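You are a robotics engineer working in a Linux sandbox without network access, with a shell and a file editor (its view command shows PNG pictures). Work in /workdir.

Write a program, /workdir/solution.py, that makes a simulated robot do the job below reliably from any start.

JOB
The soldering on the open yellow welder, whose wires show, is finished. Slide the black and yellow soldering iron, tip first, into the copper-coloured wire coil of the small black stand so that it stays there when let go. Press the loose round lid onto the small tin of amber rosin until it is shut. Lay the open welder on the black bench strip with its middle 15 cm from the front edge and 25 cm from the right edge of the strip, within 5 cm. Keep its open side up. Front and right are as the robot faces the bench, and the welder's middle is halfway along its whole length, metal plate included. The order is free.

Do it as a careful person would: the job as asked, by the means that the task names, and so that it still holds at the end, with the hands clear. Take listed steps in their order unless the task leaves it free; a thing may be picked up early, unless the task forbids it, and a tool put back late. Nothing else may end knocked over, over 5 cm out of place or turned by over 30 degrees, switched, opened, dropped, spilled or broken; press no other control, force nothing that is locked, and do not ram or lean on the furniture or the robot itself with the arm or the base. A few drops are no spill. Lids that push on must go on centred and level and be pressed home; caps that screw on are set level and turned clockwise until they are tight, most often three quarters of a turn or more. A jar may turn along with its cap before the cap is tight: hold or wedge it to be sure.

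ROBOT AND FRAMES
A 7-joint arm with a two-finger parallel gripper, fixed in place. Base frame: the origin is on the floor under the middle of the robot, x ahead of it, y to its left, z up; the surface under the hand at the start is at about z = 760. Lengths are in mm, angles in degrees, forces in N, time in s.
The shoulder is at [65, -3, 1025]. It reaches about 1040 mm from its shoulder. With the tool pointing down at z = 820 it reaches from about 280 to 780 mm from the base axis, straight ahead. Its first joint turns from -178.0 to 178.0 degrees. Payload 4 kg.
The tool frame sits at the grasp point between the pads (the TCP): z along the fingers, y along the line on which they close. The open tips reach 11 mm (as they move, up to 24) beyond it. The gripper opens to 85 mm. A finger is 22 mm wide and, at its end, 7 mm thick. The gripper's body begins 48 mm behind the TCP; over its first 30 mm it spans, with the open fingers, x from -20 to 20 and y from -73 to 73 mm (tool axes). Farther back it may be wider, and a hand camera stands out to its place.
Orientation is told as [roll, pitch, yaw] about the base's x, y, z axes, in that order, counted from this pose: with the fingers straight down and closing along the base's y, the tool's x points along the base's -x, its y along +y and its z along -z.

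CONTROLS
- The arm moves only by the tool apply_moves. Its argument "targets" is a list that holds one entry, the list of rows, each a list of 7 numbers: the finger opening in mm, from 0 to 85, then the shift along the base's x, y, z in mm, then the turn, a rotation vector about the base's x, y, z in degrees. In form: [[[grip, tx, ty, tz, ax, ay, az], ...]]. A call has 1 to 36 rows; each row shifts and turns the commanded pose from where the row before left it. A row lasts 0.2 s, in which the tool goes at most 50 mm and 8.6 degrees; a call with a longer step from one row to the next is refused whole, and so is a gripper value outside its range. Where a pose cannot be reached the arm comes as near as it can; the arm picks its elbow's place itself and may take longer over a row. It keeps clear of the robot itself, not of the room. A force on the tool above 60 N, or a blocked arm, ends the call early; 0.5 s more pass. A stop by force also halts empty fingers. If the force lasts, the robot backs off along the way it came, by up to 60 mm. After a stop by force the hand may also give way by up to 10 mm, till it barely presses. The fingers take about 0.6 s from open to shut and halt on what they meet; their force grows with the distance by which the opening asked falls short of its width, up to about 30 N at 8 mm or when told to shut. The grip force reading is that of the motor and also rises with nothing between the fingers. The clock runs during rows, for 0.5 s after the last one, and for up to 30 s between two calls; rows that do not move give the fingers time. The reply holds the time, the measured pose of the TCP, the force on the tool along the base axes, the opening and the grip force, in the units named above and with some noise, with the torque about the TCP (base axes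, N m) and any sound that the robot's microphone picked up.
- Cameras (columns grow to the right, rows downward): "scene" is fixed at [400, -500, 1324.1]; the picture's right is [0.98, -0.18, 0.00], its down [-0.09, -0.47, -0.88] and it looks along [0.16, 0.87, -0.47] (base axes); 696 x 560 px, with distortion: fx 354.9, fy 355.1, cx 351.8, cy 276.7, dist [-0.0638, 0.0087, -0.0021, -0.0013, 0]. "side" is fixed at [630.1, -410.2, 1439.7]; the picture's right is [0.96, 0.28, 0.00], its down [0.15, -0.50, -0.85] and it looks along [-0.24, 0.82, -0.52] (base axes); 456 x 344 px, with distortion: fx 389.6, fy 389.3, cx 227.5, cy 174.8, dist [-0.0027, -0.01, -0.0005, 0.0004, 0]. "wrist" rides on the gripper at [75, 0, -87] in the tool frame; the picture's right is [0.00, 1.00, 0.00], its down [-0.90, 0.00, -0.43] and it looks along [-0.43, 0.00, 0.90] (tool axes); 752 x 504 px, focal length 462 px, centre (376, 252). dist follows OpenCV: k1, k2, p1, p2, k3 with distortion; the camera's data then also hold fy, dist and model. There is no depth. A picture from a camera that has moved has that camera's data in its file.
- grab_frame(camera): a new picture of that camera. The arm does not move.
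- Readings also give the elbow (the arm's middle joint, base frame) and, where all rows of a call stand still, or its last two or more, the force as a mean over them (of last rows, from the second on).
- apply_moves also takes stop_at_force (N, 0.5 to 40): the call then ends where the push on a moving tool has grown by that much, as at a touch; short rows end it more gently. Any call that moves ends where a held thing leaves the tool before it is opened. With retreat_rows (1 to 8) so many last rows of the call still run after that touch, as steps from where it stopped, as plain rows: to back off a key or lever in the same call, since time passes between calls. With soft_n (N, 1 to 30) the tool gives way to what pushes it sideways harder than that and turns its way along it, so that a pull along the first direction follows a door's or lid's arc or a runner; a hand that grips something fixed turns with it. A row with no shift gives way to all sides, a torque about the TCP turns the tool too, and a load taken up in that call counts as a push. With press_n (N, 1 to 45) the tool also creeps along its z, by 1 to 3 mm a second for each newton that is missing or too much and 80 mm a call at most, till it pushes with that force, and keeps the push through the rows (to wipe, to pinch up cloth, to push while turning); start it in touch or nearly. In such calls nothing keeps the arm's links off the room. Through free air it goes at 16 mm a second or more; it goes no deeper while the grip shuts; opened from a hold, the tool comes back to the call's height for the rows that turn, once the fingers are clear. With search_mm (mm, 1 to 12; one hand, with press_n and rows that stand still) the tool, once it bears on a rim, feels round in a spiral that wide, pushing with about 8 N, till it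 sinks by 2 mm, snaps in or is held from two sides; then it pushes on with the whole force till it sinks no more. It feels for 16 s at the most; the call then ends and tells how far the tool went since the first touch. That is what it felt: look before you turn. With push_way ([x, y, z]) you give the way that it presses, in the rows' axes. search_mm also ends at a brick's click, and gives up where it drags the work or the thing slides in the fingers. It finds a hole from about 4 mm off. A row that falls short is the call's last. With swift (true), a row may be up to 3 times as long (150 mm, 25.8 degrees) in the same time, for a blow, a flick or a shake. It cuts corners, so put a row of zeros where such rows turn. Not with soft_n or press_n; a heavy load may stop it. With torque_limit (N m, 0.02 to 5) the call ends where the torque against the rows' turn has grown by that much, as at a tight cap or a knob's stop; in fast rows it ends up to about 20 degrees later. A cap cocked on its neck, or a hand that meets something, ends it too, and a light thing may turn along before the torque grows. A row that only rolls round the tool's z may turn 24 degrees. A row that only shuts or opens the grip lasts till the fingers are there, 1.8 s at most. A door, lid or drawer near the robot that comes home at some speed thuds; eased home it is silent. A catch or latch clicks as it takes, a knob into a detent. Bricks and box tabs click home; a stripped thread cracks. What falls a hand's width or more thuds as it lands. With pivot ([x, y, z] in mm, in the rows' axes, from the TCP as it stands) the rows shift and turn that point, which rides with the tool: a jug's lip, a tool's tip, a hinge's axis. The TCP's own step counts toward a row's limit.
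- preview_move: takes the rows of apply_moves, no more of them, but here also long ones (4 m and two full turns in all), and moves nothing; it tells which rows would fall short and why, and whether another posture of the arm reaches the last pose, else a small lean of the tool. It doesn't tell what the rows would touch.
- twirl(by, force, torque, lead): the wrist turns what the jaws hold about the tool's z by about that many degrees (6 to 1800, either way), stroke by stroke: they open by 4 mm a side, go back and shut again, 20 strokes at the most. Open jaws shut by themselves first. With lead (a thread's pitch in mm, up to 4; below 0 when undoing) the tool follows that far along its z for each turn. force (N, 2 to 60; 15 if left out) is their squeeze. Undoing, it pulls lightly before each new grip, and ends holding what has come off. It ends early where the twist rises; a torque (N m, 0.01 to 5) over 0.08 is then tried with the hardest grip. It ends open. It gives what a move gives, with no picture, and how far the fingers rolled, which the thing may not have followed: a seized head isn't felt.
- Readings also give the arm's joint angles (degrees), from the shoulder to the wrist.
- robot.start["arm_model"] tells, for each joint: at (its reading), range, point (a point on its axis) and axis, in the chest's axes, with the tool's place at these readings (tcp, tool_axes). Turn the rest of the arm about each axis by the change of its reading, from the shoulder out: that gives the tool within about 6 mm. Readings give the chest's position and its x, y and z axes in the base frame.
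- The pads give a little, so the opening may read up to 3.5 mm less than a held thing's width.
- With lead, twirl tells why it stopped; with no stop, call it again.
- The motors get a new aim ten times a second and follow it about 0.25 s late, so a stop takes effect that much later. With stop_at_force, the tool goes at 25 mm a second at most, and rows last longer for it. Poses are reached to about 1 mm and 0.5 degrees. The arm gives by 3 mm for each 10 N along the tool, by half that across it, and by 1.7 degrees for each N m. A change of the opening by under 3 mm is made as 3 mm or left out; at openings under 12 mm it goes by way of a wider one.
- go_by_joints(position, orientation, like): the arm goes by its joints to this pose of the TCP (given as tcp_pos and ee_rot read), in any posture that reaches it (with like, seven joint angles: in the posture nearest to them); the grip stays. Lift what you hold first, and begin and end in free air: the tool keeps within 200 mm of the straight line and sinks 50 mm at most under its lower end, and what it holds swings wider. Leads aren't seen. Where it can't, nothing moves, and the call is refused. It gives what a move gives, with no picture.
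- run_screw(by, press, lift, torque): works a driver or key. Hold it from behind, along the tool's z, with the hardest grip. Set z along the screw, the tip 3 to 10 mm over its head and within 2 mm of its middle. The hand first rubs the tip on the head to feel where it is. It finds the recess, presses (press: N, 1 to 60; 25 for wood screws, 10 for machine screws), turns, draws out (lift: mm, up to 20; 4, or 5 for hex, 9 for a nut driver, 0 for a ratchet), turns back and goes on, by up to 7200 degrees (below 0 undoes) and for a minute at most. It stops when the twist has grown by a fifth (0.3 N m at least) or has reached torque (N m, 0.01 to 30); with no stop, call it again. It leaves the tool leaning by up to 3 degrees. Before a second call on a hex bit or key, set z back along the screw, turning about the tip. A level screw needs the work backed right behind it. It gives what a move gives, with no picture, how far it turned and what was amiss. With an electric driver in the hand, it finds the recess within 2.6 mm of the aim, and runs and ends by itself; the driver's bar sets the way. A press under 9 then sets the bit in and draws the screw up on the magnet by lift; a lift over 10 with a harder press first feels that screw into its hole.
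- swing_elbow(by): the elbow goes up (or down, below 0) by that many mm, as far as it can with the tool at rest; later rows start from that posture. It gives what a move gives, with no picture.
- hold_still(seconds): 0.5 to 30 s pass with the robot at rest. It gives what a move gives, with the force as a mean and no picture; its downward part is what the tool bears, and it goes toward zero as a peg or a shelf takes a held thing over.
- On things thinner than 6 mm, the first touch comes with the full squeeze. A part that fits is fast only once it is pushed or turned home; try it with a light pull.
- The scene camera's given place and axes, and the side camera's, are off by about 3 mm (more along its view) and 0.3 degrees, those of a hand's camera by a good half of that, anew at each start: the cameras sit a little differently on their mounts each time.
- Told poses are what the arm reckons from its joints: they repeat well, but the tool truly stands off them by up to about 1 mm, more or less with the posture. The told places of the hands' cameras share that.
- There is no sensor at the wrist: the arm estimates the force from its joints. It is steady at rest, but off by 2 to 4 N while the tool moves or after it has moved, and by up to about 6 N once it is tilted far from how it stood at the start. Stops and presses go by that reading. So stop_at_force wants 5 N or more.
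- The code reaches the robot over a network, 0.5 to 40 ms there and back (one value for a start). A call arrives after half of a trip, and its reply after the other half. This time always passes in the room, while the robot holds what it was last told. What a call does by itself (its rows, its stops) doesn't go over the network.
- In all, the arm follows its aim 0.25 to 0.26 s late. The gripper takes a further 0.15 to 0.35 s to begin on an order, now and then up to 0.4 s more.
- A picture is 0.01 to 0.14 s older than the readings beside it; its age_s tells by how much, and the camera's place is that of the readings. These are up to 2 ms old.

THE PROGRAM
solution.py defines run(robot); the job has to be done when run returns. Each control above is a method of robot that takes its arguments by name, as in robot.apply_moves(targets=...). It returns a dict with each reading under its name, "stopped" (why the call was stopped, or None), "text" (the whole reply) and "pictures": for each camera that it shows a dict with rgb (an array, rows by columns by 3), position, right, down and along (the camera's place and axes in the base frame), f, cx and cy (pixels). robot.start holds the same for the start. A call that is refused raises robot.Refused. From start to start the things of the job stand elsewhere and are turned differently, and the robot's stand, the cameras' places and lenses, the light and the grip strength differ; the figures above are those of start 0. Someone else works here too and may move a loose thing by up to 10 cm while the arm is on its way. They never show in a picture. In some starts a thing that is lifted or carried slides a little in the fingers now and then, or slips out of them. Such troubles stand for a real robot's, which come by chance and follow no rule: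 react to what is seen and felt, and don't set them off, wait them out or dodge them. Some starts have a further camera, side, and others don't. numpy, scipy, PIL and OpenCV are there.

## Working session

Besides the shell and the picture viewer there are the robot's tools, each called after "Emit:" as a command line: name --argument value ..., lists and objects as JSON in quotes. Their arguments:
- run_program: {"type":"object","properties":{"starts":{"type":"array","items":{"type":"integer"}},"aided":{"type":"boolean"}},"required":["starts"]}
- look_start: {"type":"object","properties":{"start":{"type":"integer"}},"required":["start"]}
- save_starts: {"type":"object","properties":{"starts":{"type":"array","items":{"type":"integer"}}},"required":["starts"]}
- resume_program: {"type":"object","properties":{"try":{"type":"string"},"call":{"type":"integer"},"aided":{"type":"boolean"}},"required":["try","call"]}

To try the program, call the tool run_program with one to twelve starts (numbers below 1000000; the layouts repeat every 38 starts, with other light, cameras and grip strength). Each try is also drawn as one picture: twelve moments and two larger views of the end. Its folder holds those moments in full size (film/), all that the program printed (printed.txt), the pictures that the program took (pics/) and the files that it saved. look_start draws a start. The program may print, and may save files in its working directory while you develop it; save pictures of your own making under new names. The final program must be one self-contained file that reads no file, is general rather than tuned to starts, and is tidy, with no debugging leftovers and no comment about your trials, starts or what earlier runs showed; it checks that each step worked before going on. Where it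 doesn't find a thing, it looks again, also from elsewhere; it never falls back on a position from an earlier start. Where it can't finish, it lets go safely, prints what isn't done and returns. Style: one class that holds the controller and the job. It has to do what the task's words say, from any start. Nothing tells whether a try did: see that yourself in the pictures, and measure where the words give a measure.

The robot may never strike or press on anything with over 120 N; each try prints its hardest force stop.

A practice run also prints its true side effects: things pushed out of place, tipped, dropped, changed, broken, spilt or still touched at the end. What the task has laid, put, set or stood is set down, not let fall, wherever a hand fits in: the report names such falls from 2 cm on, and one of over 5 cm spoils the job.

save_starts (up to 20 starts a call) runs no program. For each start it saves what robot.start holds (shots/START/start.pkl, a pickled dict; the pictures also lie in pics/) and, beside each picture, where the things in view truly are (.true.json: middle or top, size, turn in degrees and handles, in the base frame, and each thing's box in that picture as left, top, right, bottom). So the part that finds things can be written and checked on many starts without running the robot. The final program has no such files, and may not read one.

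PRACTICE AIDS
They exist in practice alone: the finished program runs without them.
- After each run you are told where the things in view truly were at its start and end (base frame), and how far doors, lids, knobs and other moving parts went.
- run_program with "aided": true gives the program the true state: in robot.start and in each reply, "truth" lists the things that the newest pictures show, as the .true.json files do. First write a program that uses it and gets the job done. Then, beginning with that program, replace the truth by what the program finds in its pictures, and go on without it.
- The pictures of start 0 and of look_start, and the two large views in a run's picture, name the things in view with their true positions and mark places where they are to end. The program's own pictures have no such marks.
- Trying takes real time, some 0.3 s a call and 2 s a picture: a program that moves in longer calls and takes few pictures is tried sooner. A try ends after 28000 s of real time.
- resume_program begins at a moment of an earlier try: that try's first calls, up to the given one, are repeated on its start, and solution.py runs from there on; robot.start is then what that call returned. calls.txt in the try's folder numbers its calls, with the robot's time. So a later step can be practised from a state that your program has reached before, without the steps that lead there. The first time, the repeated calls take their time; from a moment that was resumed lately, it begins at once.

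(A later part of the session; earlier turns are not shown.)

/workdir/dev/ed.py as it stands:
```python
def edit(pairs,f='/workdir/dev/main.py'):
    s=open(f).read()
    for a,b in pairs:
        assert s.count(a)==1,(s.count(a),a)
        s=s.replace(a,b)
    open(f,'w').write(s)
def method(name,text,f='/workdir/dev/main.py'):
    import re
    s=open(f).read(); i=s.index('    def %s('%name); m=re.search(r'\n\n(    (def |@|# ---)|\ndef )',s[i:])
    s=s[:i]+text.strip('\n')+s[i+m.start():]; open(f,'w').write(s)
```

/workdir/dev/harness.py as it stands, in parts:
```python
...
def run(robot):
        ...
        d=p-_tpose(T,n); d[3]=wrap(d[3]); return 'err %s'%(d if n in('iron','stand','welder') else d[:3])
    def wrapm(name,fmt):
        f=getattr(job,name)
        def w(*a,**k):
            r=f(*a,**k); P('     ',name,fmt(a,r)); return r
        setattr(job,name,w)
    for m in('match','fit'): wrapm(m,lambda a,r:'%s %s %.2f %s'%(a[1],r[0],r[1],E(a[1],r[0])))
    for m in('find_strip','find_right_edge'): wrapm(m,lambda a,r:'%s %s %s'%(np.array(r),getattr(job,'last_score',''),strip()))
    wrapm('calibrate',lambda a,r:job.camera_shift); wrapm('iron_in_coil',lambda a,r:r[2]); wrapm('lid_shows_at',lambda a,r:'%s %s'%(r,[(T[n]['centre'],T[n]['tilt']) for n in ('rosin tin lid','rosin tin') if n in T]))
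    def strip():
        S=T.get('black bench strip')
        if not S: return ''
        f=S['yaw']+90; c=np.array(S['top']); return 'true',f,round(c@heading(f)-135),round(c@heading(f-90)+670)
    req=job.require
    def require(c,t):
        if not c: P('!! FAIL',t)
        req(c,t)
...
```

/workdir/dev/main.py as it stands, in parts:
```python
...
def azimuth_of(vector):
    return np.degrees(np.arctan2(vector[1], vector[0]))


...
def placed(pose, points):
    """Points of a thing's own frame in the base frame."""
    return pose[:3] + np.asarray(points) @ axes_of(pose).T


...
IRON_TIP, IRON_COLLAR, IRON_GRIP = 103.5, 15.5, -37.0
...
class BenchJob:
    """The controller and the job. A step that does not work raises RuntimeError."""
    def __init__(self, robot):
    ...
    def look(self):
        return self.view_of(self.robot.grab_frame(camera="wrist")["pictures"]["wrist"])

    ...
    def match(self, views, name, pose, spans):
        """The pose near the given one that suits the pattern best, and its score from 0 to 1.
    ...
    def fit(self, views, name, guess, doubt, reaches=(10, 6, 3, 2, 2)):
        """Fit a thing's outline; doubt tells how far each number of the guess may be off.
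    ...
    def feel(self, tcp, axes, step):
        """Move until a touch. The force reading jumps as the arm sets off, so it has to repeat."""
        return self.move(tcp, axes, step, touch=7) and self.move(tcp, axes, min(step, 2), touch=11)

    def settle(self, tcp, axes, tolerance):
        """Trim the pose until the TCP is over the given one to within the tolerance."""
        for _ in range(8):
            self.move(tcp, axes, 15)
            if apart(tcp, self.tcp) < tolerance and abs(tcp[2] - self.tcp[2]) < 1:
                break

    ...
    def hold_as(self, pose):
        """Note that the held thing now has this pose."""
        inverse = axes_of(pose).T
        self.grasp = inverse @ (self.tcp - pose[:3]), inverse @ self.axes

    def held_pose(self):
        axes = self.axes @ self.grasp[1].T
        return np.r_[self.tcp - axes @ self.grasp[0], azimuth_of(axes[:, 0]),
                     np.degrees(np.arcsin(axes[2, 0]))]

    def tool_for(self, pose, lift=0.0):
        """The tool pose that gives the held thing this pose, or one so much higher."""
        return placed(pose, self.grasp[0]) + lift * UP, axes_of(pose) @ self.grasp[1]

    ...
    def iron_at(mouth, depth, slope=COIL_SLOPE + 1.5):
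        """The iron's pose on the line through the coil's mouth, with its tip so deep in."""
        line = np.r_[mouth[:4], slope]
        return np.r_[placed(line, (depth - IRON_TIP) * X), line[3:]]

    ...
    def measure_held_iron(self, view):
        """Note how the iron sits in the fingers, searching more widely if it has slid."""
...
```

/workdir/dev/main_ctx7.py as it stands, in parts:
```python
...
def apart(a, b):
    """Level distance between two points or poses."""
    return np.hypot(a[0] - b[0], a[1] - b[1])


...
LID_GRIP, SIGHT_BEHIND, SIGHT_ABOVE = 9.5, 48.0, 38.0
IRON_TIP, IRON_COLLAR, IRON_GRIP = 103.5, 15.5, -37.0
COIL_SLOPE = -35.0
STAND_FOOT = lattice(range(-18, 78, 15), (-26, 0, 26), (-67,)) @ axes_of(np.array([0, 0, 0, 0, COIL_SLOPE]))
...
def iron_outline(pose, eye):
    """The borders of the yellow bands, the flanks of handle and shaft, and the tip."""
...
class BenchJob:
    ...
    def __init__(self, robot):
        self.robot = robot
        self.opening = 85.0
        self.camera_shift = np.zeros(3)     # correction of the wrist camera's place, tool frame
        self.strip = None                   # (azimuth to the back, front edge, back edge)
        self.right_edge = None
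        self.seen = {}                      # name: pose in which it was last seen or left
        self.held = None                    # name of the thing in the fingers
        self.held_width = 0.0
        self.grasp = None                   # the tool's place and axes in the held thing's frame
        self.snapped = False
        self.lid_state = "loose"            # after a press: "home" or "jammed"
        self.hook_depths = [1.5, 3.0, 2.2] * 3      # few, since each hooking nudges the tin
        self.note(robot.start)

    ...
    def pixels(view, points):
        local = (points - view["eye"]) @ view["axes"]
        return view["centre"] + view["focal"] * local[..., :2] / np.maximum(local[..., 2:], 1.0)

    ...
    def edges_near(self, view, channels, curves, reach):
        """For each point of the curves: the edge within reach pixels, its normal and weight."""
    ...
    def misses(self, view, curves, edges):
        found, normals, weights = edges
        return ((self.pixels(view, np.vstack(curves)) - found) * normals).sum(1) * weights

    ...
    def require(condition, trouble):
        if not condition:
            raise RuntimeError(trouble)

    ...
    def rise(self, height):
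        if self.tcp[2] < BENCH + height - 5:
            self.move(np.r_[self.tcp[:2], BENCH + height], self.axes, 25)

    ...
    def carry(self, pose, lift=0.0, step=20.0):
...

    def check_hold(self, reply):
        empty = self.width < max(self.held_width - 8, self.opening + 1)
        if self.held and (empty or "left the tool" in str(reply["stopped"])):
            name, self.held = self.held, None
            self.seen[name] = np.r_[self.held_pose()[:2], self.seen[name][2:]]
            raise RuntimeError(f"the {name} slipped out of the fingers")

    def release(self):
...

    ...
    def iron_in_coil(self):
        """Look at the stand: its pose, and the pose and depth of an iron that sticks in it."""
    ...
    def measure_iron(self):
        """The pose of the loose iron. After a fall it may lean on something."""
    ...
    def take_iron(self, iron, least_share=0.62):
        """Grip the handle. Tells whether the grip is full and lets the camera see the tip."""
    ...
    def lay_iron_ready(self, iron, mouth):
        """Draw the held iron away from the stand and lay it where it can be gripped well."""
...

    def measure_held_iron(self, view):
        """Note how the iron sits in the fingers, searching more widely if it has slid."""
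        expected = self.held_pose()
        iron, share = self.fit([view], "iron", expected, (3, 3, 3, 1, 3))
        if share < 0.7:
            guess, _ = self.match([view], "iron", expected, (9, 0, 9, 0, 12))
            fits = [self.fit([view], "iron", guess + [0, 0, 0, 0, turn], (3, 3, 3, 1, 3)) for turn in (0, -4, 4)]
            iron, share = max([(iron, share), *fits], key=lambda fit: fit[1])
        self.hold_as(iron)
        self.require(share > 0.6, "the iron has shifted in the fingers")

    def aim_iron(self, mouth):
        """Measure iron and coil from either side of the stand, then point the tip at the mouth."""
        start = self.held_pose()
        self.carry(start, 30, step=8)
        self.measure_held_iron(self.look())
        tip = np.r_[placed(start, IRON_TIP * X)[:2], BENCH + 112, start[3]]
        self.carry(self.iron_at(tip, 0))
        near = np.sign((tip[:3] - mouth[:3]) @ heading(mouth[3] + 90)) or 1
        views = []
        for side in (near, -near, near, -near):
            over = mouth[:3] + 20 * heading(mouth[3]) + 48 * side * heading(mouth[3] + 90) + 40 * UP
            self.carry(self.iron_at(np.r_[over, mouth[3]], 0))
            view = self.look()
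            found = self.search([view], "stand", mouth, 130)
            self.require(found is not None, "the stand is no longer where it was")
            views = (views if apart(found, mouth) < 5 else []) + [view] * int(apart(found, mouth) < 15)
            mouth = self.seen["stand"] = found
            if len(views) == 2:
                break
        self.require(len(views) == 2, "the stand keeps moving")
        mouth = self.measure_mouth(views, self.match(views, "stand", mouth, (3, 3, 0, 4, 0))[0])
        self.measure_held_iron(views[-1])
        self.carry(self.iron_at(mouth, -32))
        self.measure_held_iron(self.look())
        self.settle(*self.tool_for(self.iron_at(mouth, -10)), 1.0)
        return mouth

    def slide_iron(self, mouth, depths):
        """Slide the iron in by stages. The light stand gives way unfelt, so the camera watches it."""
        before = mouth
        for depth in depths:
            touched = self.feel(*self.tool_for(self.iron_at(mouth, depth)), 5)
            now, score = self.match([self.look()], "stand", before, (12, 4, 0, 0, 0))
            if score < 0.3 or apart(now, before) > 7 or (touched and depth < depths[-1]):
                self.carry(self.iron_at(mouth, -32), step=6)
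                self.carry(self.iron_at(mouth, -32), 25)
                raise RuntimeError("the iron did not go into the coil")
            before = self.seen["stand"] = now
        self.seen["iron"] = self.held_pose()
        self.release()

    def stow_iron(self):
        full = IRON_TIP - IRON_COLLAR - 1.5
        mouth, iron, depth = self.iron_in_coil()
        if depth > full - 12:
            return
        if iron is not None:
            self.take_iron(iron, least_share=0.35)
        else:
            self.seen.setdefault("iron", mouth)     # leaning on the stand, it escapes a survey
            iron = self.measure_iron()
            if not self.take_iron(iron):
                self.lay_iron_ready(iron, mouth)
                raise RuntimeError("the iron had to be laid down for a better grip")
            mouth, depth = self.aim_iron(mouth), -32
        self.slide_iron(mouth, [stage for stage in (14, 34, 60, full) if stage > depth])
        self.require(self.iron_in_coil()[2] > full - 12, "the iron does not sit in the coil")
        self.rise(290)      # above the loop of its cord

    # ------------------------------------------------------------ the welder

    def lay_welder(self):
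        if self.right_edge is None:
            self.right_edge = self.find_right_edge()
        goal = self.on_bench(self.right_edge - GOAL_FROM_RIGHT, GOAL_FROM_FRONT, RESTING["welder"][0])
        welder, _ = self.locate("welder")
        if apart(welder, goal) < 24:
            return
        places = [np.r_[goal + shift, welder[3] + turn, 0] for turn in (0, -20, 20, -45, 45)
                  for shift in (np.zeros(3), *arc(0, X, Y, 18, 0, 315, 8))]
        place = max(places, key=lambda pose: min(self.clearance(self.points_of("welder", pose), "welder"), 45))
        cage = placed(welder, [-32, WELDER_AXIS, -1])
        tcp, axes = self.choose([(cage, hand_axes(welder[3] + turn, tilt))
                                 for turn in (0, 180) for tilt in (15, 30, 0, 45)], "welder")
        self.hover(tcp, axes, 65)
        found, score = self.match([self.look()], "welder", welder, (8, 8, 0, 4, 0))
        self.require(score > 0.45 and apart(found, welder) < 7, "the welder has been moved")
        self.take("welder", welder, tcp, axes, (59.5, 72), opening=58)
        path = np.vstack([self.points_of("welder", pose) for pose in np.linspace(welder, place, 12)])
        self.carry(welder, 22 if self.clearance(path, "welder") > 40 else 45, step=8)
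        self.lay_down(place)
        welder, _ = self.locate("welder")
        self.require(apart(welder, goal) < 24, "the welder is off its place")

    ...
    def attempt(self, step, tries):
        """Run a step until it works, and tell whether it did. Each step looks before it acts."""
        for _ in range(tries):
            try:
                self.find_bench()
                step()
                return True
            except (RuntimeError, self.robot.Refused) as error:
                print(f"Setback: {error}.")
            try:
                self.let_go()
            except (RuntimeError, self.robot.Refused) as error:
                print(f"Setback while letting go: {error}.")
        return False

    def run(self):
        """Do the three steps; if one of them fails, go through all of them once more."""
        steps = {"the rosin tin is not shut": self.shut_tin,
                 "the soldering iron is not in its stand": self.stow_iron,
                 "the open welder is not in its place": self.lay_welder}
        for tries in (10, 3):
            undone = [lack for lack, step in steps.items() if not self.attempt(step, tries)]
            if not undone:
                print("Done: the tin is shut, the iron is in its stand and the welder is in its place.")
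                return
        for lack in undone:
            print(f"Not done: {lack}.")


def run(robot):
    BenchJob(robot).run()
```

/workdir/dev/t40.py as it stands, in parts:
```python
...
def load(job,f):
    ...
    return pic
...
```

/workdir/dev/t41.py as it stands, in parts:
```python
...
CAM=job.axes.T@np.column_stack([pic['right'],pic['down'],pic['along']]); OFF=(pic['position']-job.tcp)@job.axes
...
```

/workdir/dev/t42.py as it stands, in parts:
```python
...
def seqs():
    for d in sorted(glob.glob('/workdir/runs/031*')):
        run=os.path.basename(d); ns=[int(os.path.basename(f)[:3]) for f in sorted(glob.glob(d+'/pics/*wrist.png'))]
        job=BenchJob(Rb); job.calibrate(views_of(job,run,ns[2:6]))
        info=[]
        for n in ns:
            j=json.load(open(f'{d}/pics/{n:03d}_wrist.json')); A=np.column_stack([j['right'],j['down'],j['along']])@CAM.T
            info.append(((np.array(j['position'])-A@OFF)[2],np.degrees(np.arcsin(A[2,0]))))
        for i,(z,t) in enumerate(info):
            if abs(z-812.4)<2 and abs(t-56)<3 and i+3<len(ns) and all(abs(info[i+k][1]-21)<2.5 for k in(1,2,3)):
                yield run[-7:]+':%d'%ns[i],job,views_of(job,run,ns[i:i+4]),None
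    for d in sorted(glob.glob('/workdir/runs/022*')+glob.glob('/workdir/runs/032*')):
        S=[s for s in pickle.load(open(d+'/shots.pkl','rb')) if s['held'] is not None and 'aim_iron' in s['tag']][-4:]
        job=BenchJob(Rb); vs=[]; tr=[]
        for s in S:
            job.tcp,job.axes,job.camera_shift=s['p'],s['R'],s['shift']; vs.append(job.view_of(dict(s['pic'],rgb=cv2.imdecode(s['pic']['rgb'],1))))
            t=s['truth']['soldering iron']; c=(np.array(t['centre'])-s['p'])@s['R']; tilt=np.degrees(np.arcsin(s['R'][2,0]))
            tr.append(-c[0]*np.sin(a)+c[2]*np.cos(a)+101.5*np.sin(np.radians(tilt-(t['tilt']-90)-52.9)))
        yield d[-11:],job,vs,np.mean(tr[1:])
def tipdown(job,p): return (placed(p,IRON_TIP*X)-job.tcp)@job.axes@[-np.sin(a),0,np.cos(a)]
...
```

View /workdir/pics/a.png

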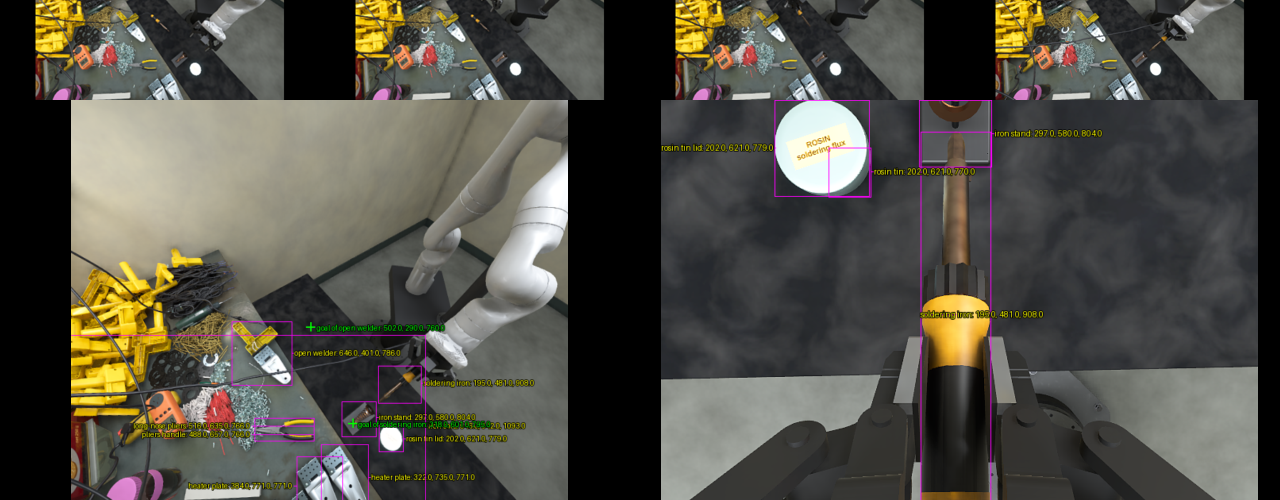

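```bash
cd /workdir/dev; cat > x_sag.py <<'E'

def run(robot):
    np.set_printoptions(suppress=True,precision=1)
    job=BenchJob.__new__(BenchJob)
    class R: start=robot.hold_still(seconds=0.5)
    BenchJob.__init__(job,R); job.robot=robot; job.opening=0; job.held='iron'; job.held_width=20.4
    job.camera_shift=np.array([1.6,2.3,-0.8]) if job.tcp[1]>400 else np.array([-2.8,.7,4.6])
    mouth=np.r_[(318,601,795) if job.tcp[1]>400 else (283,495,795),44,-35.]; mouth[:3]=placed(mouth,[-72,0,0])+[-.9,-1.6,-1.2]
    a=np.radians(52.9); T=job.axes; al=T@[np.cos(a),0,np.sin(a)]; dn=T@[-np.sin(a),0,np.cos(a)]
    job.seen['iron']=np.r_[job.tcp+37.5*al+13*dn,azimuth_of(al),np.degrees(np.arcsin(al[2]))-1.5]; job.hold_as(job.seen['iron'])
    job.measure_held_iron(job.look())
    for d in (-10,14,34):
        if d==-10: job.settle(*job.tool_for(job.iron_at(mouth,d)),1.0)
        else: job.feel(*job.tool_for(job.iron_at(mouth,d)),5)
        v=job.look(); p,sh=job.fit([v],'iron',job.held_pose(),(3,3,3,1,3),(3,2,2))
        print(d,job.tcp,(placed(p,IRON_TIP*X)-job.tcp)@job.axes@[-np.sin(a),0,np.cos(a)],sh,job.match([v],'stand',mouth,(12,4,0,0,0))[0]-mouth)
E
cat main.py x_sag.py > ../solution.py
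```

```text
(no output)
```

Emit:
resume_program --try "031_start86" --call 86

```text
start 86: the program ran to its end; ended at 127 s after 8 calls; force stops 0; side effects: iron is still touched; picture: runs/035_start86/film.png
truly, at the start (base frame, mm): soldering iron middle [461.0, 361.0, 773.0], turned 54.0 degrees; iron stand coil top [318.0, 601.0, 795.0], turned -136.0 degrees; rosin tin middle [203.0, 616.0, 770.0], turned 128.0 degrees; open welder middle [646.0, 401.0, 786.0], turned -34.0 degrees; black bench strip top [187.0, 598.0, 760.0], turned -45.0 degrees
truly, at the end (base frame, mm): soldering iron middle [234.0, 520.0, 873.0], turned -53.0 degrees; iron stand coil top [318.0, 601.0, 795.0], turned -136.0 degrees; rosin tin middle [202.0, 621.0, 770.0], turned 127.0 degrees; open welder middle [646.0, 401.0, 786.0], turned -34.0 degrees; black bench strip top [187.0, 598.0, 760.0], turned -45.0 degrees; rosin tin lid middle [202.0, 621.0, 779.0], turned -28.0 degrees; iron stand middle [297.0, 580.0, 804.0], turned -45.0 degrees; heater plate middle [322.0, 735.0, 771.0], turned -47.0 degrees; long-nose pliers middle [516.0, 635.0, 766.0], turned 10.0 degrees; pliers handle middle [488.0, 657.0, 766.0], turned to 0.0 degrees (shut 0.0, open 28.0); heater plate middle [384.0, 771.0, 771.0], turned -45.0 degrees; heater plate middle [402.0, 848.0, 771.0], turned -43.0 degrees; iron cord middle [563.0, 655.0, 1069.0]
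truly, parts that move: pliers handle turns from 0 (shut) to 28 (open) degrees: 0 at the start, 0 to 0 on the way, 0 at the end
-10 [187.7 475.5 927.8] 13.874743865815033 0.7751937984496124 [ 0.   0.5 -0.   0.   0. ]
14 [202.4 489.2 913.9] 16.297028635193453 0.8294573643410853 [ 0.9 -0.2 -0.   0.   0. ]
34 [214.2 501.3 903.6] 16.520578110732952 0.7441860465116279 [2.5 1.5 0.  0.  0. ]
```

Emit:
resume_program --try "031_start83" --call 85

```text
start 83: the program ran to its end; ended at 123 s after 8 calls; force stops 0; side effects: iron is still touched; picture: runs/036_start83/film.png
truly, at the start (base frame, mm): soldering iron middle [426.0, 254.0, 773.0], turned 54.0 degrees; iron stand coil top [283.0, 495.0, 795.0], turned -136.0 degrees; rosin tin middle [206.0, 307.0, 770.0], turned 162.0 degrees; open welder middle [611.0, 294.0, 786.0], turned -34.0 degrees; black bench strip top [152.0, 491.0, 760.0], turned -45.0 degrees; iron cord middle [678.0, 502.0, 1037.0]; short screw middle [449.0, 442.0, 762.0], turned -25.0 degrees; stripped cord end middle [655.0, 206.0, 763.0], turned 162.0 degrees; solder wire middle [625.0, 396.0, 761.0], turned -45.0 degrees; housing screw middle [578.0, 441.0, 762.0], turned 85.0 degrees; housing screw middle [567.0, 457.0, 762.0], turned 42.0 degrees; short screw middle [550.0, 467.0, 762.0], turned -49.0 degrees; short screw middle [614.0, 447.0, 762.0], turned -28.0 degrees; cord tail middle [710.0, 197.0, 766.0]; long-nose pliers middle [481.0, 529.0, 766.0], turned 10.0 degrees; strain relief middle [765.0, 192.0, 768.0], turned -6.0 degrees
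truly, at the end (base frame, mm): soldering iron middle [199.0, 414.0, 871.0], turned -54.0 degrees; iron stand coil top [283.0, 495.0, 795.0], turned -136.0 degrees; rosin tin middle [209.0, 312.0, 770.0], turned 162.0 degrees; open welder middle [611.0, 294.0, 786.0], turned -34.0 degrees; black bench strip top [152.0, 491.0, 760.0], turned -45.0 degrees; rosin tin lid middle [209.0, 312.0, 779.0], turned -65.0 degrees; iron stand middle [261.0, 474.0, 804.0], turned -45.0 degrees; heater plate middle [287.0, 629.0, 771.0], turned -47.0 degrees; long-nose pliers middle [481.0, 529.0, 766.0], turned 10.0 degrees; pliers handle middle [452.0, 551.0, 766.0], turned to 0.0 degrees (shut 0.0, open 28.0); heater plate middle [348.0, 665.0, 771.0], turned -45.0 degrees; heater plate middle [367.0, 742.0, 771.0], turned -43.0 degrees; iron cord middle [528.0, 550.0, 1068.0]; short screw middle [502.0, 651.0, 762.0], turned 95.0 degrees
truly, parts that move: pliers handle turns from 0 (shut) to 28 (open) degrees: 0 at the start, 0 to 0 on the way, 0 at the end
-10 [152.9 369.5 929.6] 16.122113327525064 0.875968992248062 [-1.8 -0.4 -0.   0.   0. ]
14 [167.5 383.5 916. ] 18.063158616772082 0.7596899224806202 [-1.4 -0.5  0.   0.   0. ]
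34 [180.6 395.2 905.1] 15.933930623916217 0.5968992248062015 [-1.3  0.1 -0.   0.   0. ]
```

```bash
cd /workdir/dev; cat > t43.py <<'E'
from t41 import *
# row of the yellow/collar border, rear yellow border and lateral place of the shaft through the insertion
def prof(im):
    im=im.astype(float); w=im[...,2]-im[...,0]
    c=gaussian_filter1d(w[:,368:384].mean(1),1.2,order=1)
    def pk(a,b,s):
        i=a+(s*c[a:b]).argmax(); return i+0.5*(c[i-1]-c[i+1])/(c[i-1]-2*c[i]+c[i+1])
    return pk(225,275,1),pk(315,365,-1)
tiles=[]
for d in sorted(glob.glob('/workdir/runs/031*')):
    ns=[int(os.path.basename(f)[:3]) for f in sorted(glob.glob(d+'/pics/*wrist.png'))]; info=[]
    for n in ns:
        j=json.load(open(f'{d}/pics/{n:03d}_wrist.json')); A=np.column_stack([j['right'],j['down'],j['along']])@CAM.T
        info.append(((np.array(j['position'])-A@OFF)[2],np.degrees(np.arcsin(A[2,0]))))
    for i,(z,t) in enumerate(info):
        if abs(z-812.4)<2 and abs(t-56)<3 and i+3<len(ns) and all(abs(info[i+k][1]-21)<2.5 for k in(1,2,3)):
            ims=[cv2.imread(f'{d}/pics/{n:03d}_wrist.png') for n in ns[i:i+8]]
            print(d[-2:],' '.join('%.1f/%.1f'%prof(im) for im in ims))
            tiles.append(np.hstack([im[0:110,340:410] for im in ims[3:5]]))
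T=np.vstack([np.hstack(tiles[i:i+4]) for i in(0,4,8)]); T=(255*(T/255.)**.6).astype(np.uint8)
cv2.imwrite('/workdir/pics/a.png',cv2.resize(T,None,fx=2.6,fy=2.6,interpolation=cv2.INTER_CUBIC))
E
python t43.py
```

```text
80 241.2/336.3 243.2/336.1 243.2/336.1 243.2/336.1 243.2/336.1 243.2/336.1 243.2/336.1 243.2/335.9
81 237.9/332.7 243.0/334.0 243.1/334.0 243.1/334.0 242.7/334.0 242.9/334.0 243.0/334.0 242.8/334.0
82 239.7/332.9 241.6/332.9 241.6/332.9 241.7/332.9 241.5/333.0 241.2/332.9 241.2/332.9 241.1/332.9
83 238.4/334.7 240.0/333.1 240.0/333.1 240.0/333.1 238.7/328.8 238.4/330.8 259.1/320.5 251.1/358.0
83 240.4/336.4 241.0/336.3 241.2/336.2 241.3/336.3 241.1/336.3 241.0/336.3 240.9/336.3 241.0/336.2
86 243.1/333.4 244.7/333.9 244.7/333.9 244.8/333.9 244.3/331.6 244.3/332.8 232.6/341.1 240.0/360.9
86 243.5/332.9 244.0/333.0 243.2/330.2 243.0/326.1 242.9/326.1 242.5/323.1 242.4/323.3 242.1/323.8
87 233.7/325.3 235.4/325.0 235.5/325.0 235.6/325.0 235.4/325.0 235.3/325.0 235.4/325.0 235.4/324.9
88 243.5/336.1 245.7/336.1 245.8/336.1 245.9/336.1 245.8/336.1 245.7/336.1 245.6/336.1 245.3/335.9
89 241.9/334.7 243.8/334.1 243.7/334.1 243.8/334.1 243.5/334.1 243.7/334.1 243.5/334.0 243.4/334.0
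90 245.4/338.1 246.5/337.6 246.3/337.7 246.5/337.6 246.2/337.6 246.2/337.7 246.2/337.7 245.9/337.6
91 244.2/342.6 247.7/341.4 247.8/341.5 247.9/341.5 247.8/341.5 247.8/341.5 247.8/341.4 247.8/341.2
```

View /workdir/pics/a.png

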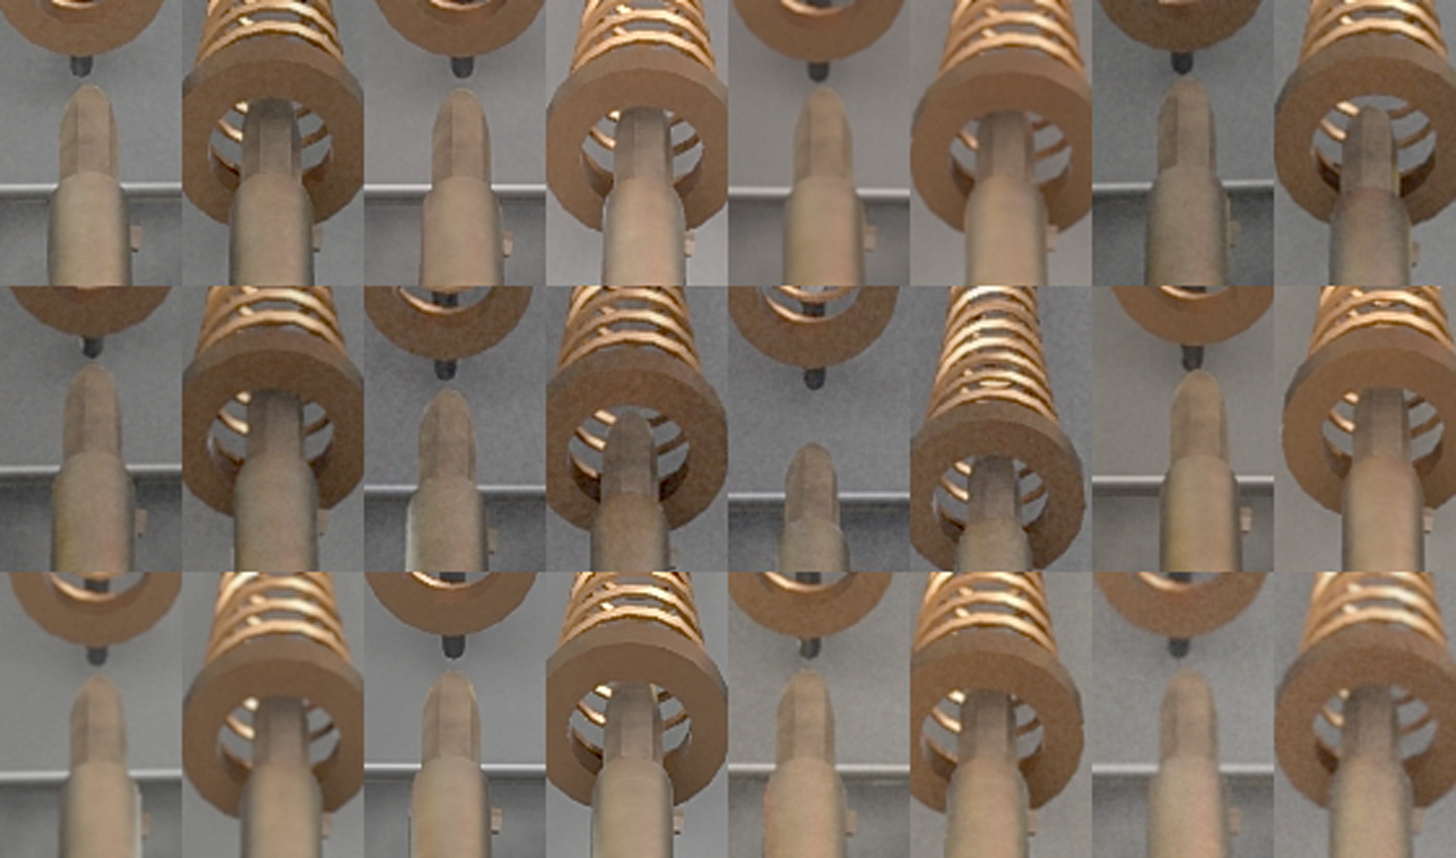

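```bash
cd /workdir/dev; sed -e 's/ns\[i:i+4\]/ns[i:i+5]/; s/\[-4:\]/[-8:-3]/; s/and .aim_iron. in s\[.tag.\]/and ("aim_iron" in s["tag"] or "slide" in s["tag"])/' t42.py | sed '/^if __name__/,$d' > t44.py; cat >> t44.py <<'E'
def bands(job,v):
    out=[]
    for c in iron_outline(job.held_pose(),v['eye'])[:2]:
        out.append(np.median(job.misses(v,[c],job.edges_near(v,("warmth",),[c],8))))
    return np.array(out)
for name,job,vs,tr in seqs():
    v=vs[0]; job.tcp,job.axes=v['tcp'],v['tool']; T=v['tool']; al=T@[np.cos(a),0,np.sin(a)]; dn=T@[-np.sin(a),0,np.cos(a)]
    job.hold_as(np.r_[v['tcp']+37*al+10*dn,azimuth_of(al),np.degrees(np.arcsin(al[2]))-1.6]); s=''
    for v in vs[:4]:
        job.tcp,job.axes=v['tcp'],v['tool']; job.measure_held_iron(v)
    t0=tipdown(job,job.held_pose()); b0=bands(job,v); v=vs[4]; job.tcp,job.axes=v['tcp'],v['tool']; e=job.held_pose()
    f=[job.fit([v],'iron',e,(3,3,3,1,3),r) for r in((3,2,2),(10,6,3,2,2))]
    print(name,'%.1f'%t0,' '.join('%.1f(%.2f)'%(tipdown(job,p)-t0,sh) for p,sh in f),b0,bands(job,v)-b0)
E
python t44.py
```

```text
start80:95 14.9 1.8(0.60) 1.8(0.65) [-0.1 -0. ] [0.1 0. ]
start81:118 14.6 2.5(0.83) 2.5(0.78) [-0.3  0.8] [ 0.6 -0.1]
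start82:113 13.6 2.9(0.78) 3.0(0.73) [-0.4  0.4] [ 0.2 -0. ]
start83:95 16.1 3.9(0.69) 3.9(0.69) [-0.3  0.5] [0.9 4. ]
start83:138 15.8 -0.2(0.60) 2.5(0.75) [ 0.4 -0.4] [0.2 0.1]
start86:96 14.7 3.2(0.71) 3.2(0.69) [-0.2  0.9] [0.1 2.1]
start86:140 26.9 1.5(0.72) 1.5(0.77) [-0.2  0.7] [-0.  -0.2]
start87:95 14.7 2.2(0.80) 2.2(0.83) [-0.3  0.5] [ 0.3 -0. ]
start88:97 14.2 3.0(0.81) 3.1(0.81) [-0.4  0.3] [0.1 0. ]
start89:95 14.6 1.6(0.73) 1.7(0.81) [-0.2  1. ] [ 0.1 -0.1]
start90:95 14.4 2.4(0.80) 2.7(0.83) [-0.4  0.2] [0.3 0.1]
start91:94 14.6 2.0(0.81) 1.9(0.81) [-0.1 -0. ] [0.3 0. ]
022_start38 13.2 1.5(0.82) 1.5(0.79) [-0.2  0.2] [0.5 0.5]
022_start39 18.7 2.3(0.80) 2.3(0.80) [-0.1  0. ] [-0.8 -0.9]
022_start40 14.3 1.6(0.81) 1.6(0.81) [-0.3  0.8] [0.3 0.1]
022_start41 14.5 1.8(0.78) 1.8(0.81) [-0.3  0.3] [0.1 0. ]
022_start42 14.1 3.1(0.87) 3.2(0.82) [-0.2  0.4] [-0.7 -1.2]
022_start43 11.4 2.3(0.77) 2.7(0.80) [-0.2  0.1] [1.  0.3]
022_start44 13.9 2.9(0.78) 2.9(0.80) [-0.2  1.2] [-0.7 -0.8]
022_start45 15.1 2.0(0.71) 2.0(0.77) [ 0. -0.] [0.3 0.3]
022_start46 14.9 2.0(0.81) 2.0(0.78) [-0.3  0.4] [-0.2 -0.3]
022_start47 21.8 -0.8(0.64) 1.9(0.76) [ 0.2 -0.1] [0.5 0.5]
022_start48 15.4 2.7(0.81) 2.7(0.81) [-0.3  0.4] [0.5 0.4]
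022_start49 13.9 2.8(0.84) 3.3(0.86) [-0.3  0.4] [0.5 0.5]
032_start83 15.1 1.1(0.79) 1.1(0.76) [ 0.1 -0. ] [0.4 0.5]
032_start84 14.8 2.6(0.78) 2.6(0.81) [-0.4  0.7] [-0.2 -0.4]
032_start86 15.2 1.8(0.74) 1.8(0.76) [-0.3  0.9] [-0.8 -1. ]
```

```bash
cd /workdir/dev; cat > t45.py <<'E'
from t42 import *
tiles=[]
for name,job,vs,tr in seqs():
    if name[5:7] not in('80','89'): continue
    v=vs[0]; job.tcp,job.axes=v['tcp'],v['tool']; T=v['tool']; al=T@[np.cos(a),0,np.sin(a)]; dn=T@[-np.sin(a),0,np.cos(a)]
    job.hold_as(np.r_[v['tcp']+37*al+10*dn,azimuth_of(al),np.degrees(np.arcsin(al[2]))-1.6])
    for v in vs[:3]:
        job.tcp,job.axes=v['tcp'],v['tool']; job.measure_held_iron(v)
        cs=iron_outline(job.held_pose(),v['eye']); e=job.edges_near(v,('warmth',),cs,2); m=job.misses(v,cs,e)
        im=cv2.cvtColor(np.clip(60+v['warmth']*90,0,255).astype(np.uint8)[0:504,320:440],cv2.COLOR_GRAY2BGR); im=cv2.resize(im,None,fx=2,fy=2)
        for p,w,mm in zip(job.pixels(v,np.vstack(cs)),e[2],m): cv2.circle(im,(int(2*(p[0]-320)+1),int(2*p[1]+1)),1,(0,255,0) if w>.8 and abs(mm)<1 else (255,0,0) if w<=.8 else (0,0,255),-1)
        tiles.append(im)
    if name[5:7]=='89': break
cv2.imwrite('/workdir/pics/a.png',np.hstack(tiles)[:760])
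E
python t45.py
```

```text
(no output)
```

View /workdir/pics/a.png

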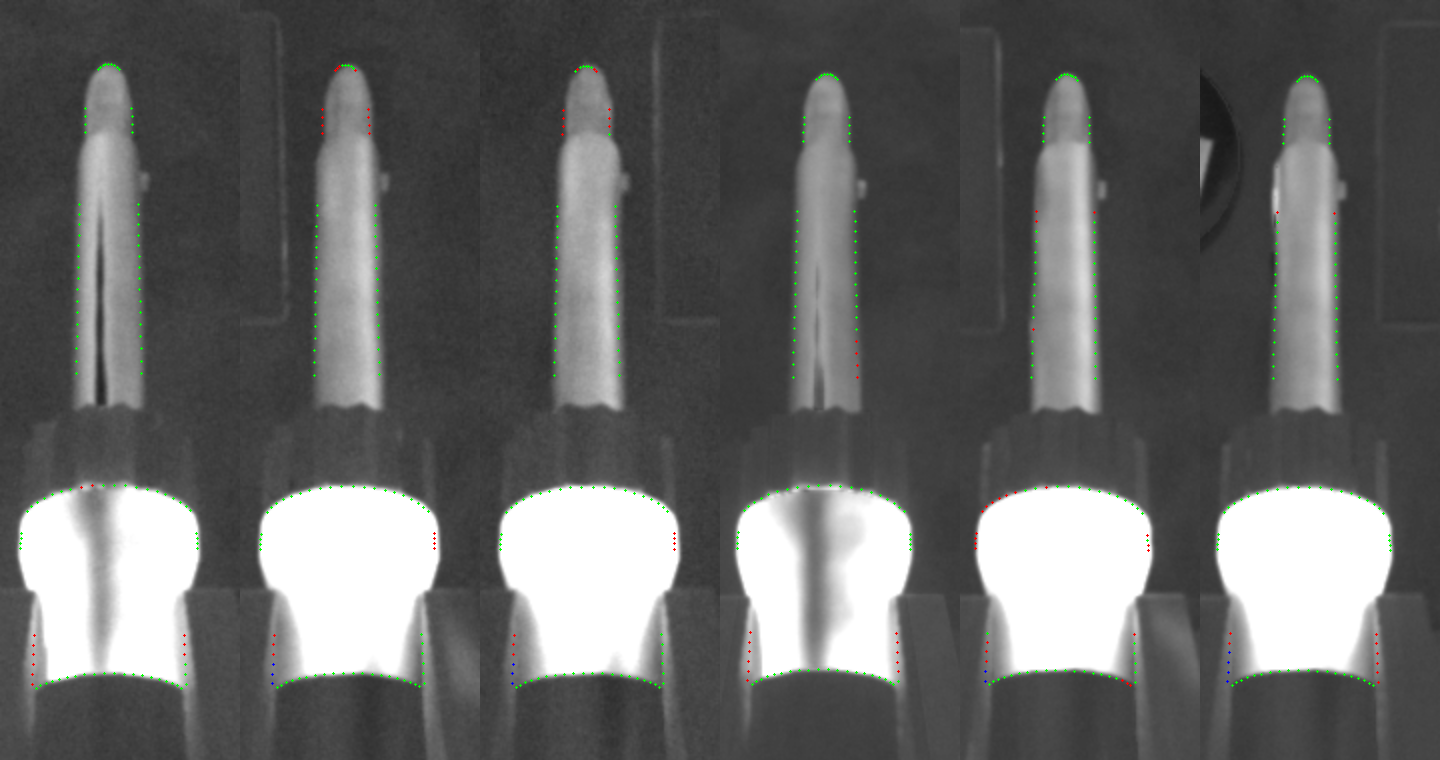

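```bash
cd /workdir/dev; cat ed.py; cat > p40.py <<'E'
from ed import *
edit([
('''        self.snapped = False
        self.lid_state''','''        self.slips = 0
        self.snapped = False
        self.lid_state'''),
('''            name, self.held = self.held, None
''','''            name, self.held = self.held, None
            self.slips += 1
'''),
('''IRON_TIP, IRON_COLLAR, IRON_GRIP = 103.5, 15.5, -37.0
COIL_SLOPE = -35.0''','''IRON_TIP, IRON_GRIP = 103.5, -37.0
COIL_SLOPE, FULL_DEPTH = -35.0, 86.5'''),
('''        iron, share = self.fit([view], "iron", expected, (3, 3, 3, 1, 3))
        if share < 0.7:
            guess, _ = self.match([view], "iron", expected, (9, 0, 9, 0, 12))
            fits = [self.fit([view], "iron", guess + [0, 0, 0, 0, turn], (3, 3, 3, 1, 3)) for turn in (0, -4, 4)]
            iron, share = max([(iron, share), *fits], key=lambda fit: fit[1])
        self.hold_as(iron)
        self.require(share > 0.6, "the iron has shifted in the fingers")
''','''        fits = [self.fit([view], "iron", expected, doubt), self.fit([view], "iron", expected, doubt, (3, 2, 2))]
        if max(share for _, share in fits) < 0.75:
            guess, _ = self.match([view], "iron", expected, (9, 0, 9, 0, 12))
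            fits += [self.fit([view], "iron", guess + [0, 0, 0, 0, turn], doubt) for turn in (0, -4, 4)]
        iron, share = max(fits, key=lambda fit: fit[1])
        self.hold_as(iron)
        self.require(share > 0.52, "the iron has shifted in the fingers")

    def band_excess(self, view):
        """By how many pixels the held iron's front yellow band differs from its expected length."""
        front, rear = (np.median(self.misses(view, [border], self.edges_near(view, ("warmth",), [border], 12)))
                       for border in iron_outline(self.held_pose(), view["eye"])[:2])
        return front - rear
'''),
('''        expected = self.held_pose()
''','''        expected, doubt = self.held_pose(), (3, 3, 3, 1, 3)
'''),
('''"""Measure iron and coil from either side of the stand, then point the tip at the mouth."""''',
 '''"""Bring the held iron over the stand and measure the coil's mouth from either side."""'''),
('''        self.measure_held_iron(views[-1])
        self.carry(self.iron_at(mouth, -32))
        self.measure_held_iron(self.look())
        self.settle(*self.tool_for(self.iron_at(mouth, -10)), 1.0)
        return mouth
''','''        self.measure_held_iron(views[-1])
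        return mouth
'''),
])
method('slide_iron','''    def slide_iron(self, mouth, depth):
        """Slide the iron in so deep. The light stand gives way unfelt, so the camera watches it."""
        touched = self.feel(*self.tool_for(self.iron_at(mouth, depth)), 5)
        view = self.look()
        stand, score = self.match([view], "stand", self.seen["stand"], (12, 4, 0, 0, 0))
        if score < 0.3 or apart(stand, self.seen["stand"]) > 7 or (touched and depth < FULL_DEPTH):
            self.carry(self.iron_at(mouth, -32), step=6)
            self.carry(self.iron_at(mouth, -32), 25)
            raise RuntimeError("the iron did not go into the coil")
        self.seen["stand"] = stand
        return view

    def enter_coil(self, mouth):
        """Put the tip into the mouth; if the iron slides in the fingers meanwhile, aim anew."""
        for step in (20, 6, 6, 6):
            self.carry(self.iron_at(mouth, -32), step=step)
            view = self.look()
            self.measure_held_iron(view)
            excess = self.band_excess(view)
            self.settle(*self.tool_for(self.iron_at(mouth, -10)), 1.0)
            if abs(self.band_excess(self.slide_iron(mouth, 14)) - excess) < 1.2:
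                break
''')
method('stow_iron','''    def stow_iron(self):
        mouth, iron, depth = self.iron_in_coil()
        if depth > FULL_DEPTH - 12:
            return
        if iron is not None:
            self.take_iron(iron, least_share=0.35)
        else:
            self.seen.setdefault("iron", mouth)     # leaning on the stand, it escapes a survey
            iron = self.measure_iron()
            if not self.take_iron(iron):
                self.lay_iron_ready(iron, mouth)
                raise RuntimeError("the iron had to be laid down for a better grip")
            mouth = self.aim_iron(mouth)
            self.enter_coil(mouth)
        for stage in (34, 60, FULL_DEPTH):
            if stage > depth:
                self.slide_iron(mouth, stage)
        self.seen["iron"] = self.held_pose()
        self.release()
        self.require(self.iron_in_coil()[2] > FULL_DEPTH - 12, "the iron does not sit in the coil")
''')
edit([('''    def lay_welder(self):
        if self.right_edge is None:
''','''    def lay_welder(self):
        if self.right_edge is None:
            self.rise(290)      # above the loop of the iron's cord
'''),
('''        """Run a step until it works, and tell whether it did. Each step looks before it acts."""
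        for _ in range(tries):
            try:''','''        """Run a step until it works, and tell whether it did. Each step looks before it acts.

        A slip earns the two tries that it takes to lay the thing ready and to pick it up again.
        """
        self.slips = failures = 0
        while failures < tries + 2 * min(self.slips, 20):
            try:'''),
('''                print(f"Setback: {error}.")
''','''                print(f"Setback: {error}.")
                failures += 1
'''),
])
s=open('main.py').read()
i=s.index('    def run(self):'); j=s.index('def run(robot):')
s=s[:i]+'''    def run(self):
        """Do the job. The welder comes last, since the loose iron's cord lies across its way."""
        steps = {"the rosin tin is not shut": self.shut_tin,
                 "the soldering iron is not in its stand": self.stow_iron}
        for tries in (10, 3):       # the things of one step may have been in the way of the other
            undone = [lack for lack, step in steps.items() if not self.attempt(step, tries)]
            if not undone:
                break
        if not self.attempt(self.lay_welder, 10):
            undone.append("the open welder is not in its place")
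        for lack in undone:
            print(f"Not done: {lack}.")
        if not undone:
            print("Done: the tin is shut, the iron is in its stand and the welder is in its place.")


'''+s[j:]
open('main.py','w').write(s)
E
PYTHONPATH=. python p40.py; grep -n IRON_COLLAR main.py; diff main_ctx7.py main.py | head -220
```

```text
def edit(pairs,f='/workdir/dev/main.py'):
    s=open(f).read()
    for a,b in pairs:
        assert s.count(a)==1,(s.count(a),a)
        s=s.replace(a,b)
    open(f,'w').write(s)
def method(name,text,f='/workdir/dev/main.py'):
    import re
    s=open(f).read(); i=s.index('    def %s('%name); m=re.search(r'\n\n(    (def |@|# ---)|\ndef )',s[i:])
    s=s[:i]+text.strip('\n')+s[i+m.start():]; open(f,'w').write(s)
106,107c106,107
< IRON_TIP, IRON_COLLAR, IRON_GRIP = 103.5, 15.5, -37.0
< COIL_SLOPE = -35.0
---
> IRON_TIP, IRON_GRIP = 103.5, -37.0
> COIL_SLOPE, FULL_DEPTH = -35.0, 86.5
205a206
>         self.slips = 0
679a681
>             self.slips += 1
931,933c933,935
<         expected = self.held_pose()
<         iron, share = self.fit([view], "iron", expected, (3, 3, 3, 1, 3))
<         if share < 0.7:
---
>         expected, doubt = self.held_pose(), (3, 3, 3, 1, 3)
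>         fits = [self.fit([view], "iron", expected, doubt), self.fit([view], "iron", expected, doubt, (3, 2, 2))]
>         if max(share for _, share in fits) < 0.75:
935,936c937,938
<             fits = [self.fit([view], "iron", guess + [0, 0, 0, 0, turn], (3, 3, 3, 1, 3)) for turn in (0, -4, 4)]
<             iron, share = max([(iron, share), *fits], key=lambda fit: fit[1])
---
>             fits += [self.fit([view], "iron", guess + [0, 0, 0, 0, turn], doubt) for turn in (0, -4, 4)]
>         iron, share = max(fits, key=lambda fit: fit[1])
938c940,946
<         self.require(share > 0.6, "the iron has shifted in the fingers")
---
>         self.require(share > 0.52, "the iron has shifted in the fingers")
> 
>     def band_excess(self, view):
>         """By how many pixels the held iron's front yellow band differs from its expected length."""
>         front, rear = (np.median(self.misses(view, [border], self.edges_near(view, ("warmth",), [border], 12)))
>                        for border in iron_outline(self.held_pose(), view["eye"])[:2])
>         return front - rear
941c949
<         """Measure iron and coil from either side of the stand, then point the tip at the mouth."""
---
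>         """Bring the held iron over the stand and measure the coil's mouth from either side."""
962,964d969
<         self.carry(self.iron_at(mouth, -32))
<         self.measure_held_iron(self.look())
<         self.settle(*self.tool_for(self.iron_at(mouth, -10)), 1.0)
967,979c972,993
<     def slide_iron(self, mouth, depths):
<         """Slide the iron in by stages. The light stand gives way unfelt, so the camera watches it."""
<         before = mouth
<         for depth in depths:
<             touched = self.feel(*self.tool_for(self.iron_at(mouth, depth)), 5)
<             now, score = self.match([self.look()], "stand", before, (12, 4, 0, 0, 0))
<             if score < 0.3 or apart(now, before) > 7 or (touched and depth < depths[-1]):
<                 self.carry(self.iron_at(mouth, -32), step=6)
<                 self.carry(self.iron_at(mouth, -32), 25)
<                 raise RuntimeError("the iron did not go into the coil")
<             before = self.seen["stand"] = now
<         self.seen["iron"] = self.held_pose()
<         self.release()
---
>     def slide_iron(self, mouth, depth):
>         """Slide the iron in so deep. The light stand gives way unfelt, so the camera watches it."""
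>         touched = self.feel(*self.tool_for(self.iron_at(mouth, depth)), 5)
>         view = self.look()
>         stand, score = self.match([view], "stand", self.seen["stand"], (12, 4, 0, 0, 0))
>         if score < 0.3 or apart(stand, self.seen["stand"]) > 7 or (touched and depth < FULL_DEPTH):
>             self.carry(self.iron_at(mouth, -32), step=6)
>             self.carry(self.iron_at(mouth, -32), 25)
>             raise RuntimeError("the iron did not go into the coil")
>         self.seen["stand"] = stand
>         return view
> 
>     def enter_coil(self, mouth):
>         """Put the tip into the mouth; if the iron slides in the fingers meanwhile, aim anew."""
>         for step in (20, 6, 6, 6):
>             self.carry(self.iron_at(mouth, -32), step=step)
>             view = self.look()
>             self.measure_held_iron(view)
>             excess = self.band_excess(view)
>             self.settle(*self.tool_for(self.iron_at(mouth, -10)), 1.0)
>             if abs(self.band_excess(self.slide_iron(mouth, 14)) - excess) < 1.2:
>                 break
982d995
<         full = IRON_TIP - IRON_COLLAR - 1.5
984c997
<         if depth > full - 12:
---
>         if depth > FULL_DEPTH - 12:
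994,997c1007,1014
<             mouth, depth = self.aim_iron(mouth), -32
<         self.slide_iron(mouth, [stage for stage in (14, 34, 60, full) if stage > depth])
<         self.require(self.iron_in_coil()[2] > full - 12, "the iron does not sit in the coil")
<         self.rise(290)      # above the loop of its cord
---
>             mouth = self.aim_iron(mouth)
>             self.enter_coil(mouth)
>         for stage in (34, 60, FULL_DEPTH):
>             if stage > depth:
>                 self.slide_iron(mouth, stage)
>         self.seen["iron"] = self.held_pose()
>         self.release()
>         self.require(self.iron_in_coil()[2] > FULL_DEPTH - 12, "the iron does not sit in the coil")
1002a1020
>             self.rise(290)      # above the loop of the iron's cord
1027,1028c1045,1050
<         """Run a step until it works, and tell whether it did. Each step looks before it acts."""
<         for _ in range(tries):
---
>         """Run a step until it works, and tell whether it did. Each step looks before it acts.
> 
>         A slip earns the two tries that it takes to lay the thing ready and to pick it up again.
>         """
>         self.slips = failures = 0
>         while failures < tries + 2 * min(self.slips, 20):
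1034a1057
>                 failures += 1
1042c1065
<         """Do the three steps; if one of them fails, go through all of them once more."""
---
>         """Do the job. The welder comes last, since the loose iron's cord lies across its way."""
1044,1046c1067,1068
<                  "the soldering iron is not in its stand": self.stow_iron,
<                  "the open welder is not in its place": self.lay_welder}
<         for tries in (10, 3):
---
>                  "the soldering iron is not in its stand": self.stow_iron}
>         for tries in (10, 3):       # the things of one step may have been in the way of the other
1049,1050c1071,1073
<                 print("Done: the tin is shut, the iron is in its stand and the welder is in its place.")
<                 return
---
>                 break
>         if not self.attempt(self.lay_welder, 10):
>             undone.append("the open welder is not in its place")
1052a1076,1077
>         if not undone:
>             print("Done: the tin is shut, the iron is in its stand and the welder is in its place.")
```

```bash
cd /workdir/dev; cat > p41.py <<'E'
from ed import *
edit([('''            self.rise(290)      # above the loop of the iron's cord
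''',''),
('''"the iron does not sit in the coil")
''','''"the iron does not sit in the coil")
        self.rise(290)      # above the loop of its cord
''')])
edit([("    wrapm('calibrate',","    wrapm('band_excess',lambda a,r:'%.2f'%r); wrapm('calibrate',")],f='/workdir/dev/harness.py')
E
PYTHONPATH=. python p41.py; cat main.py harness.py > ../solution.py
```

```text
(no output)
```

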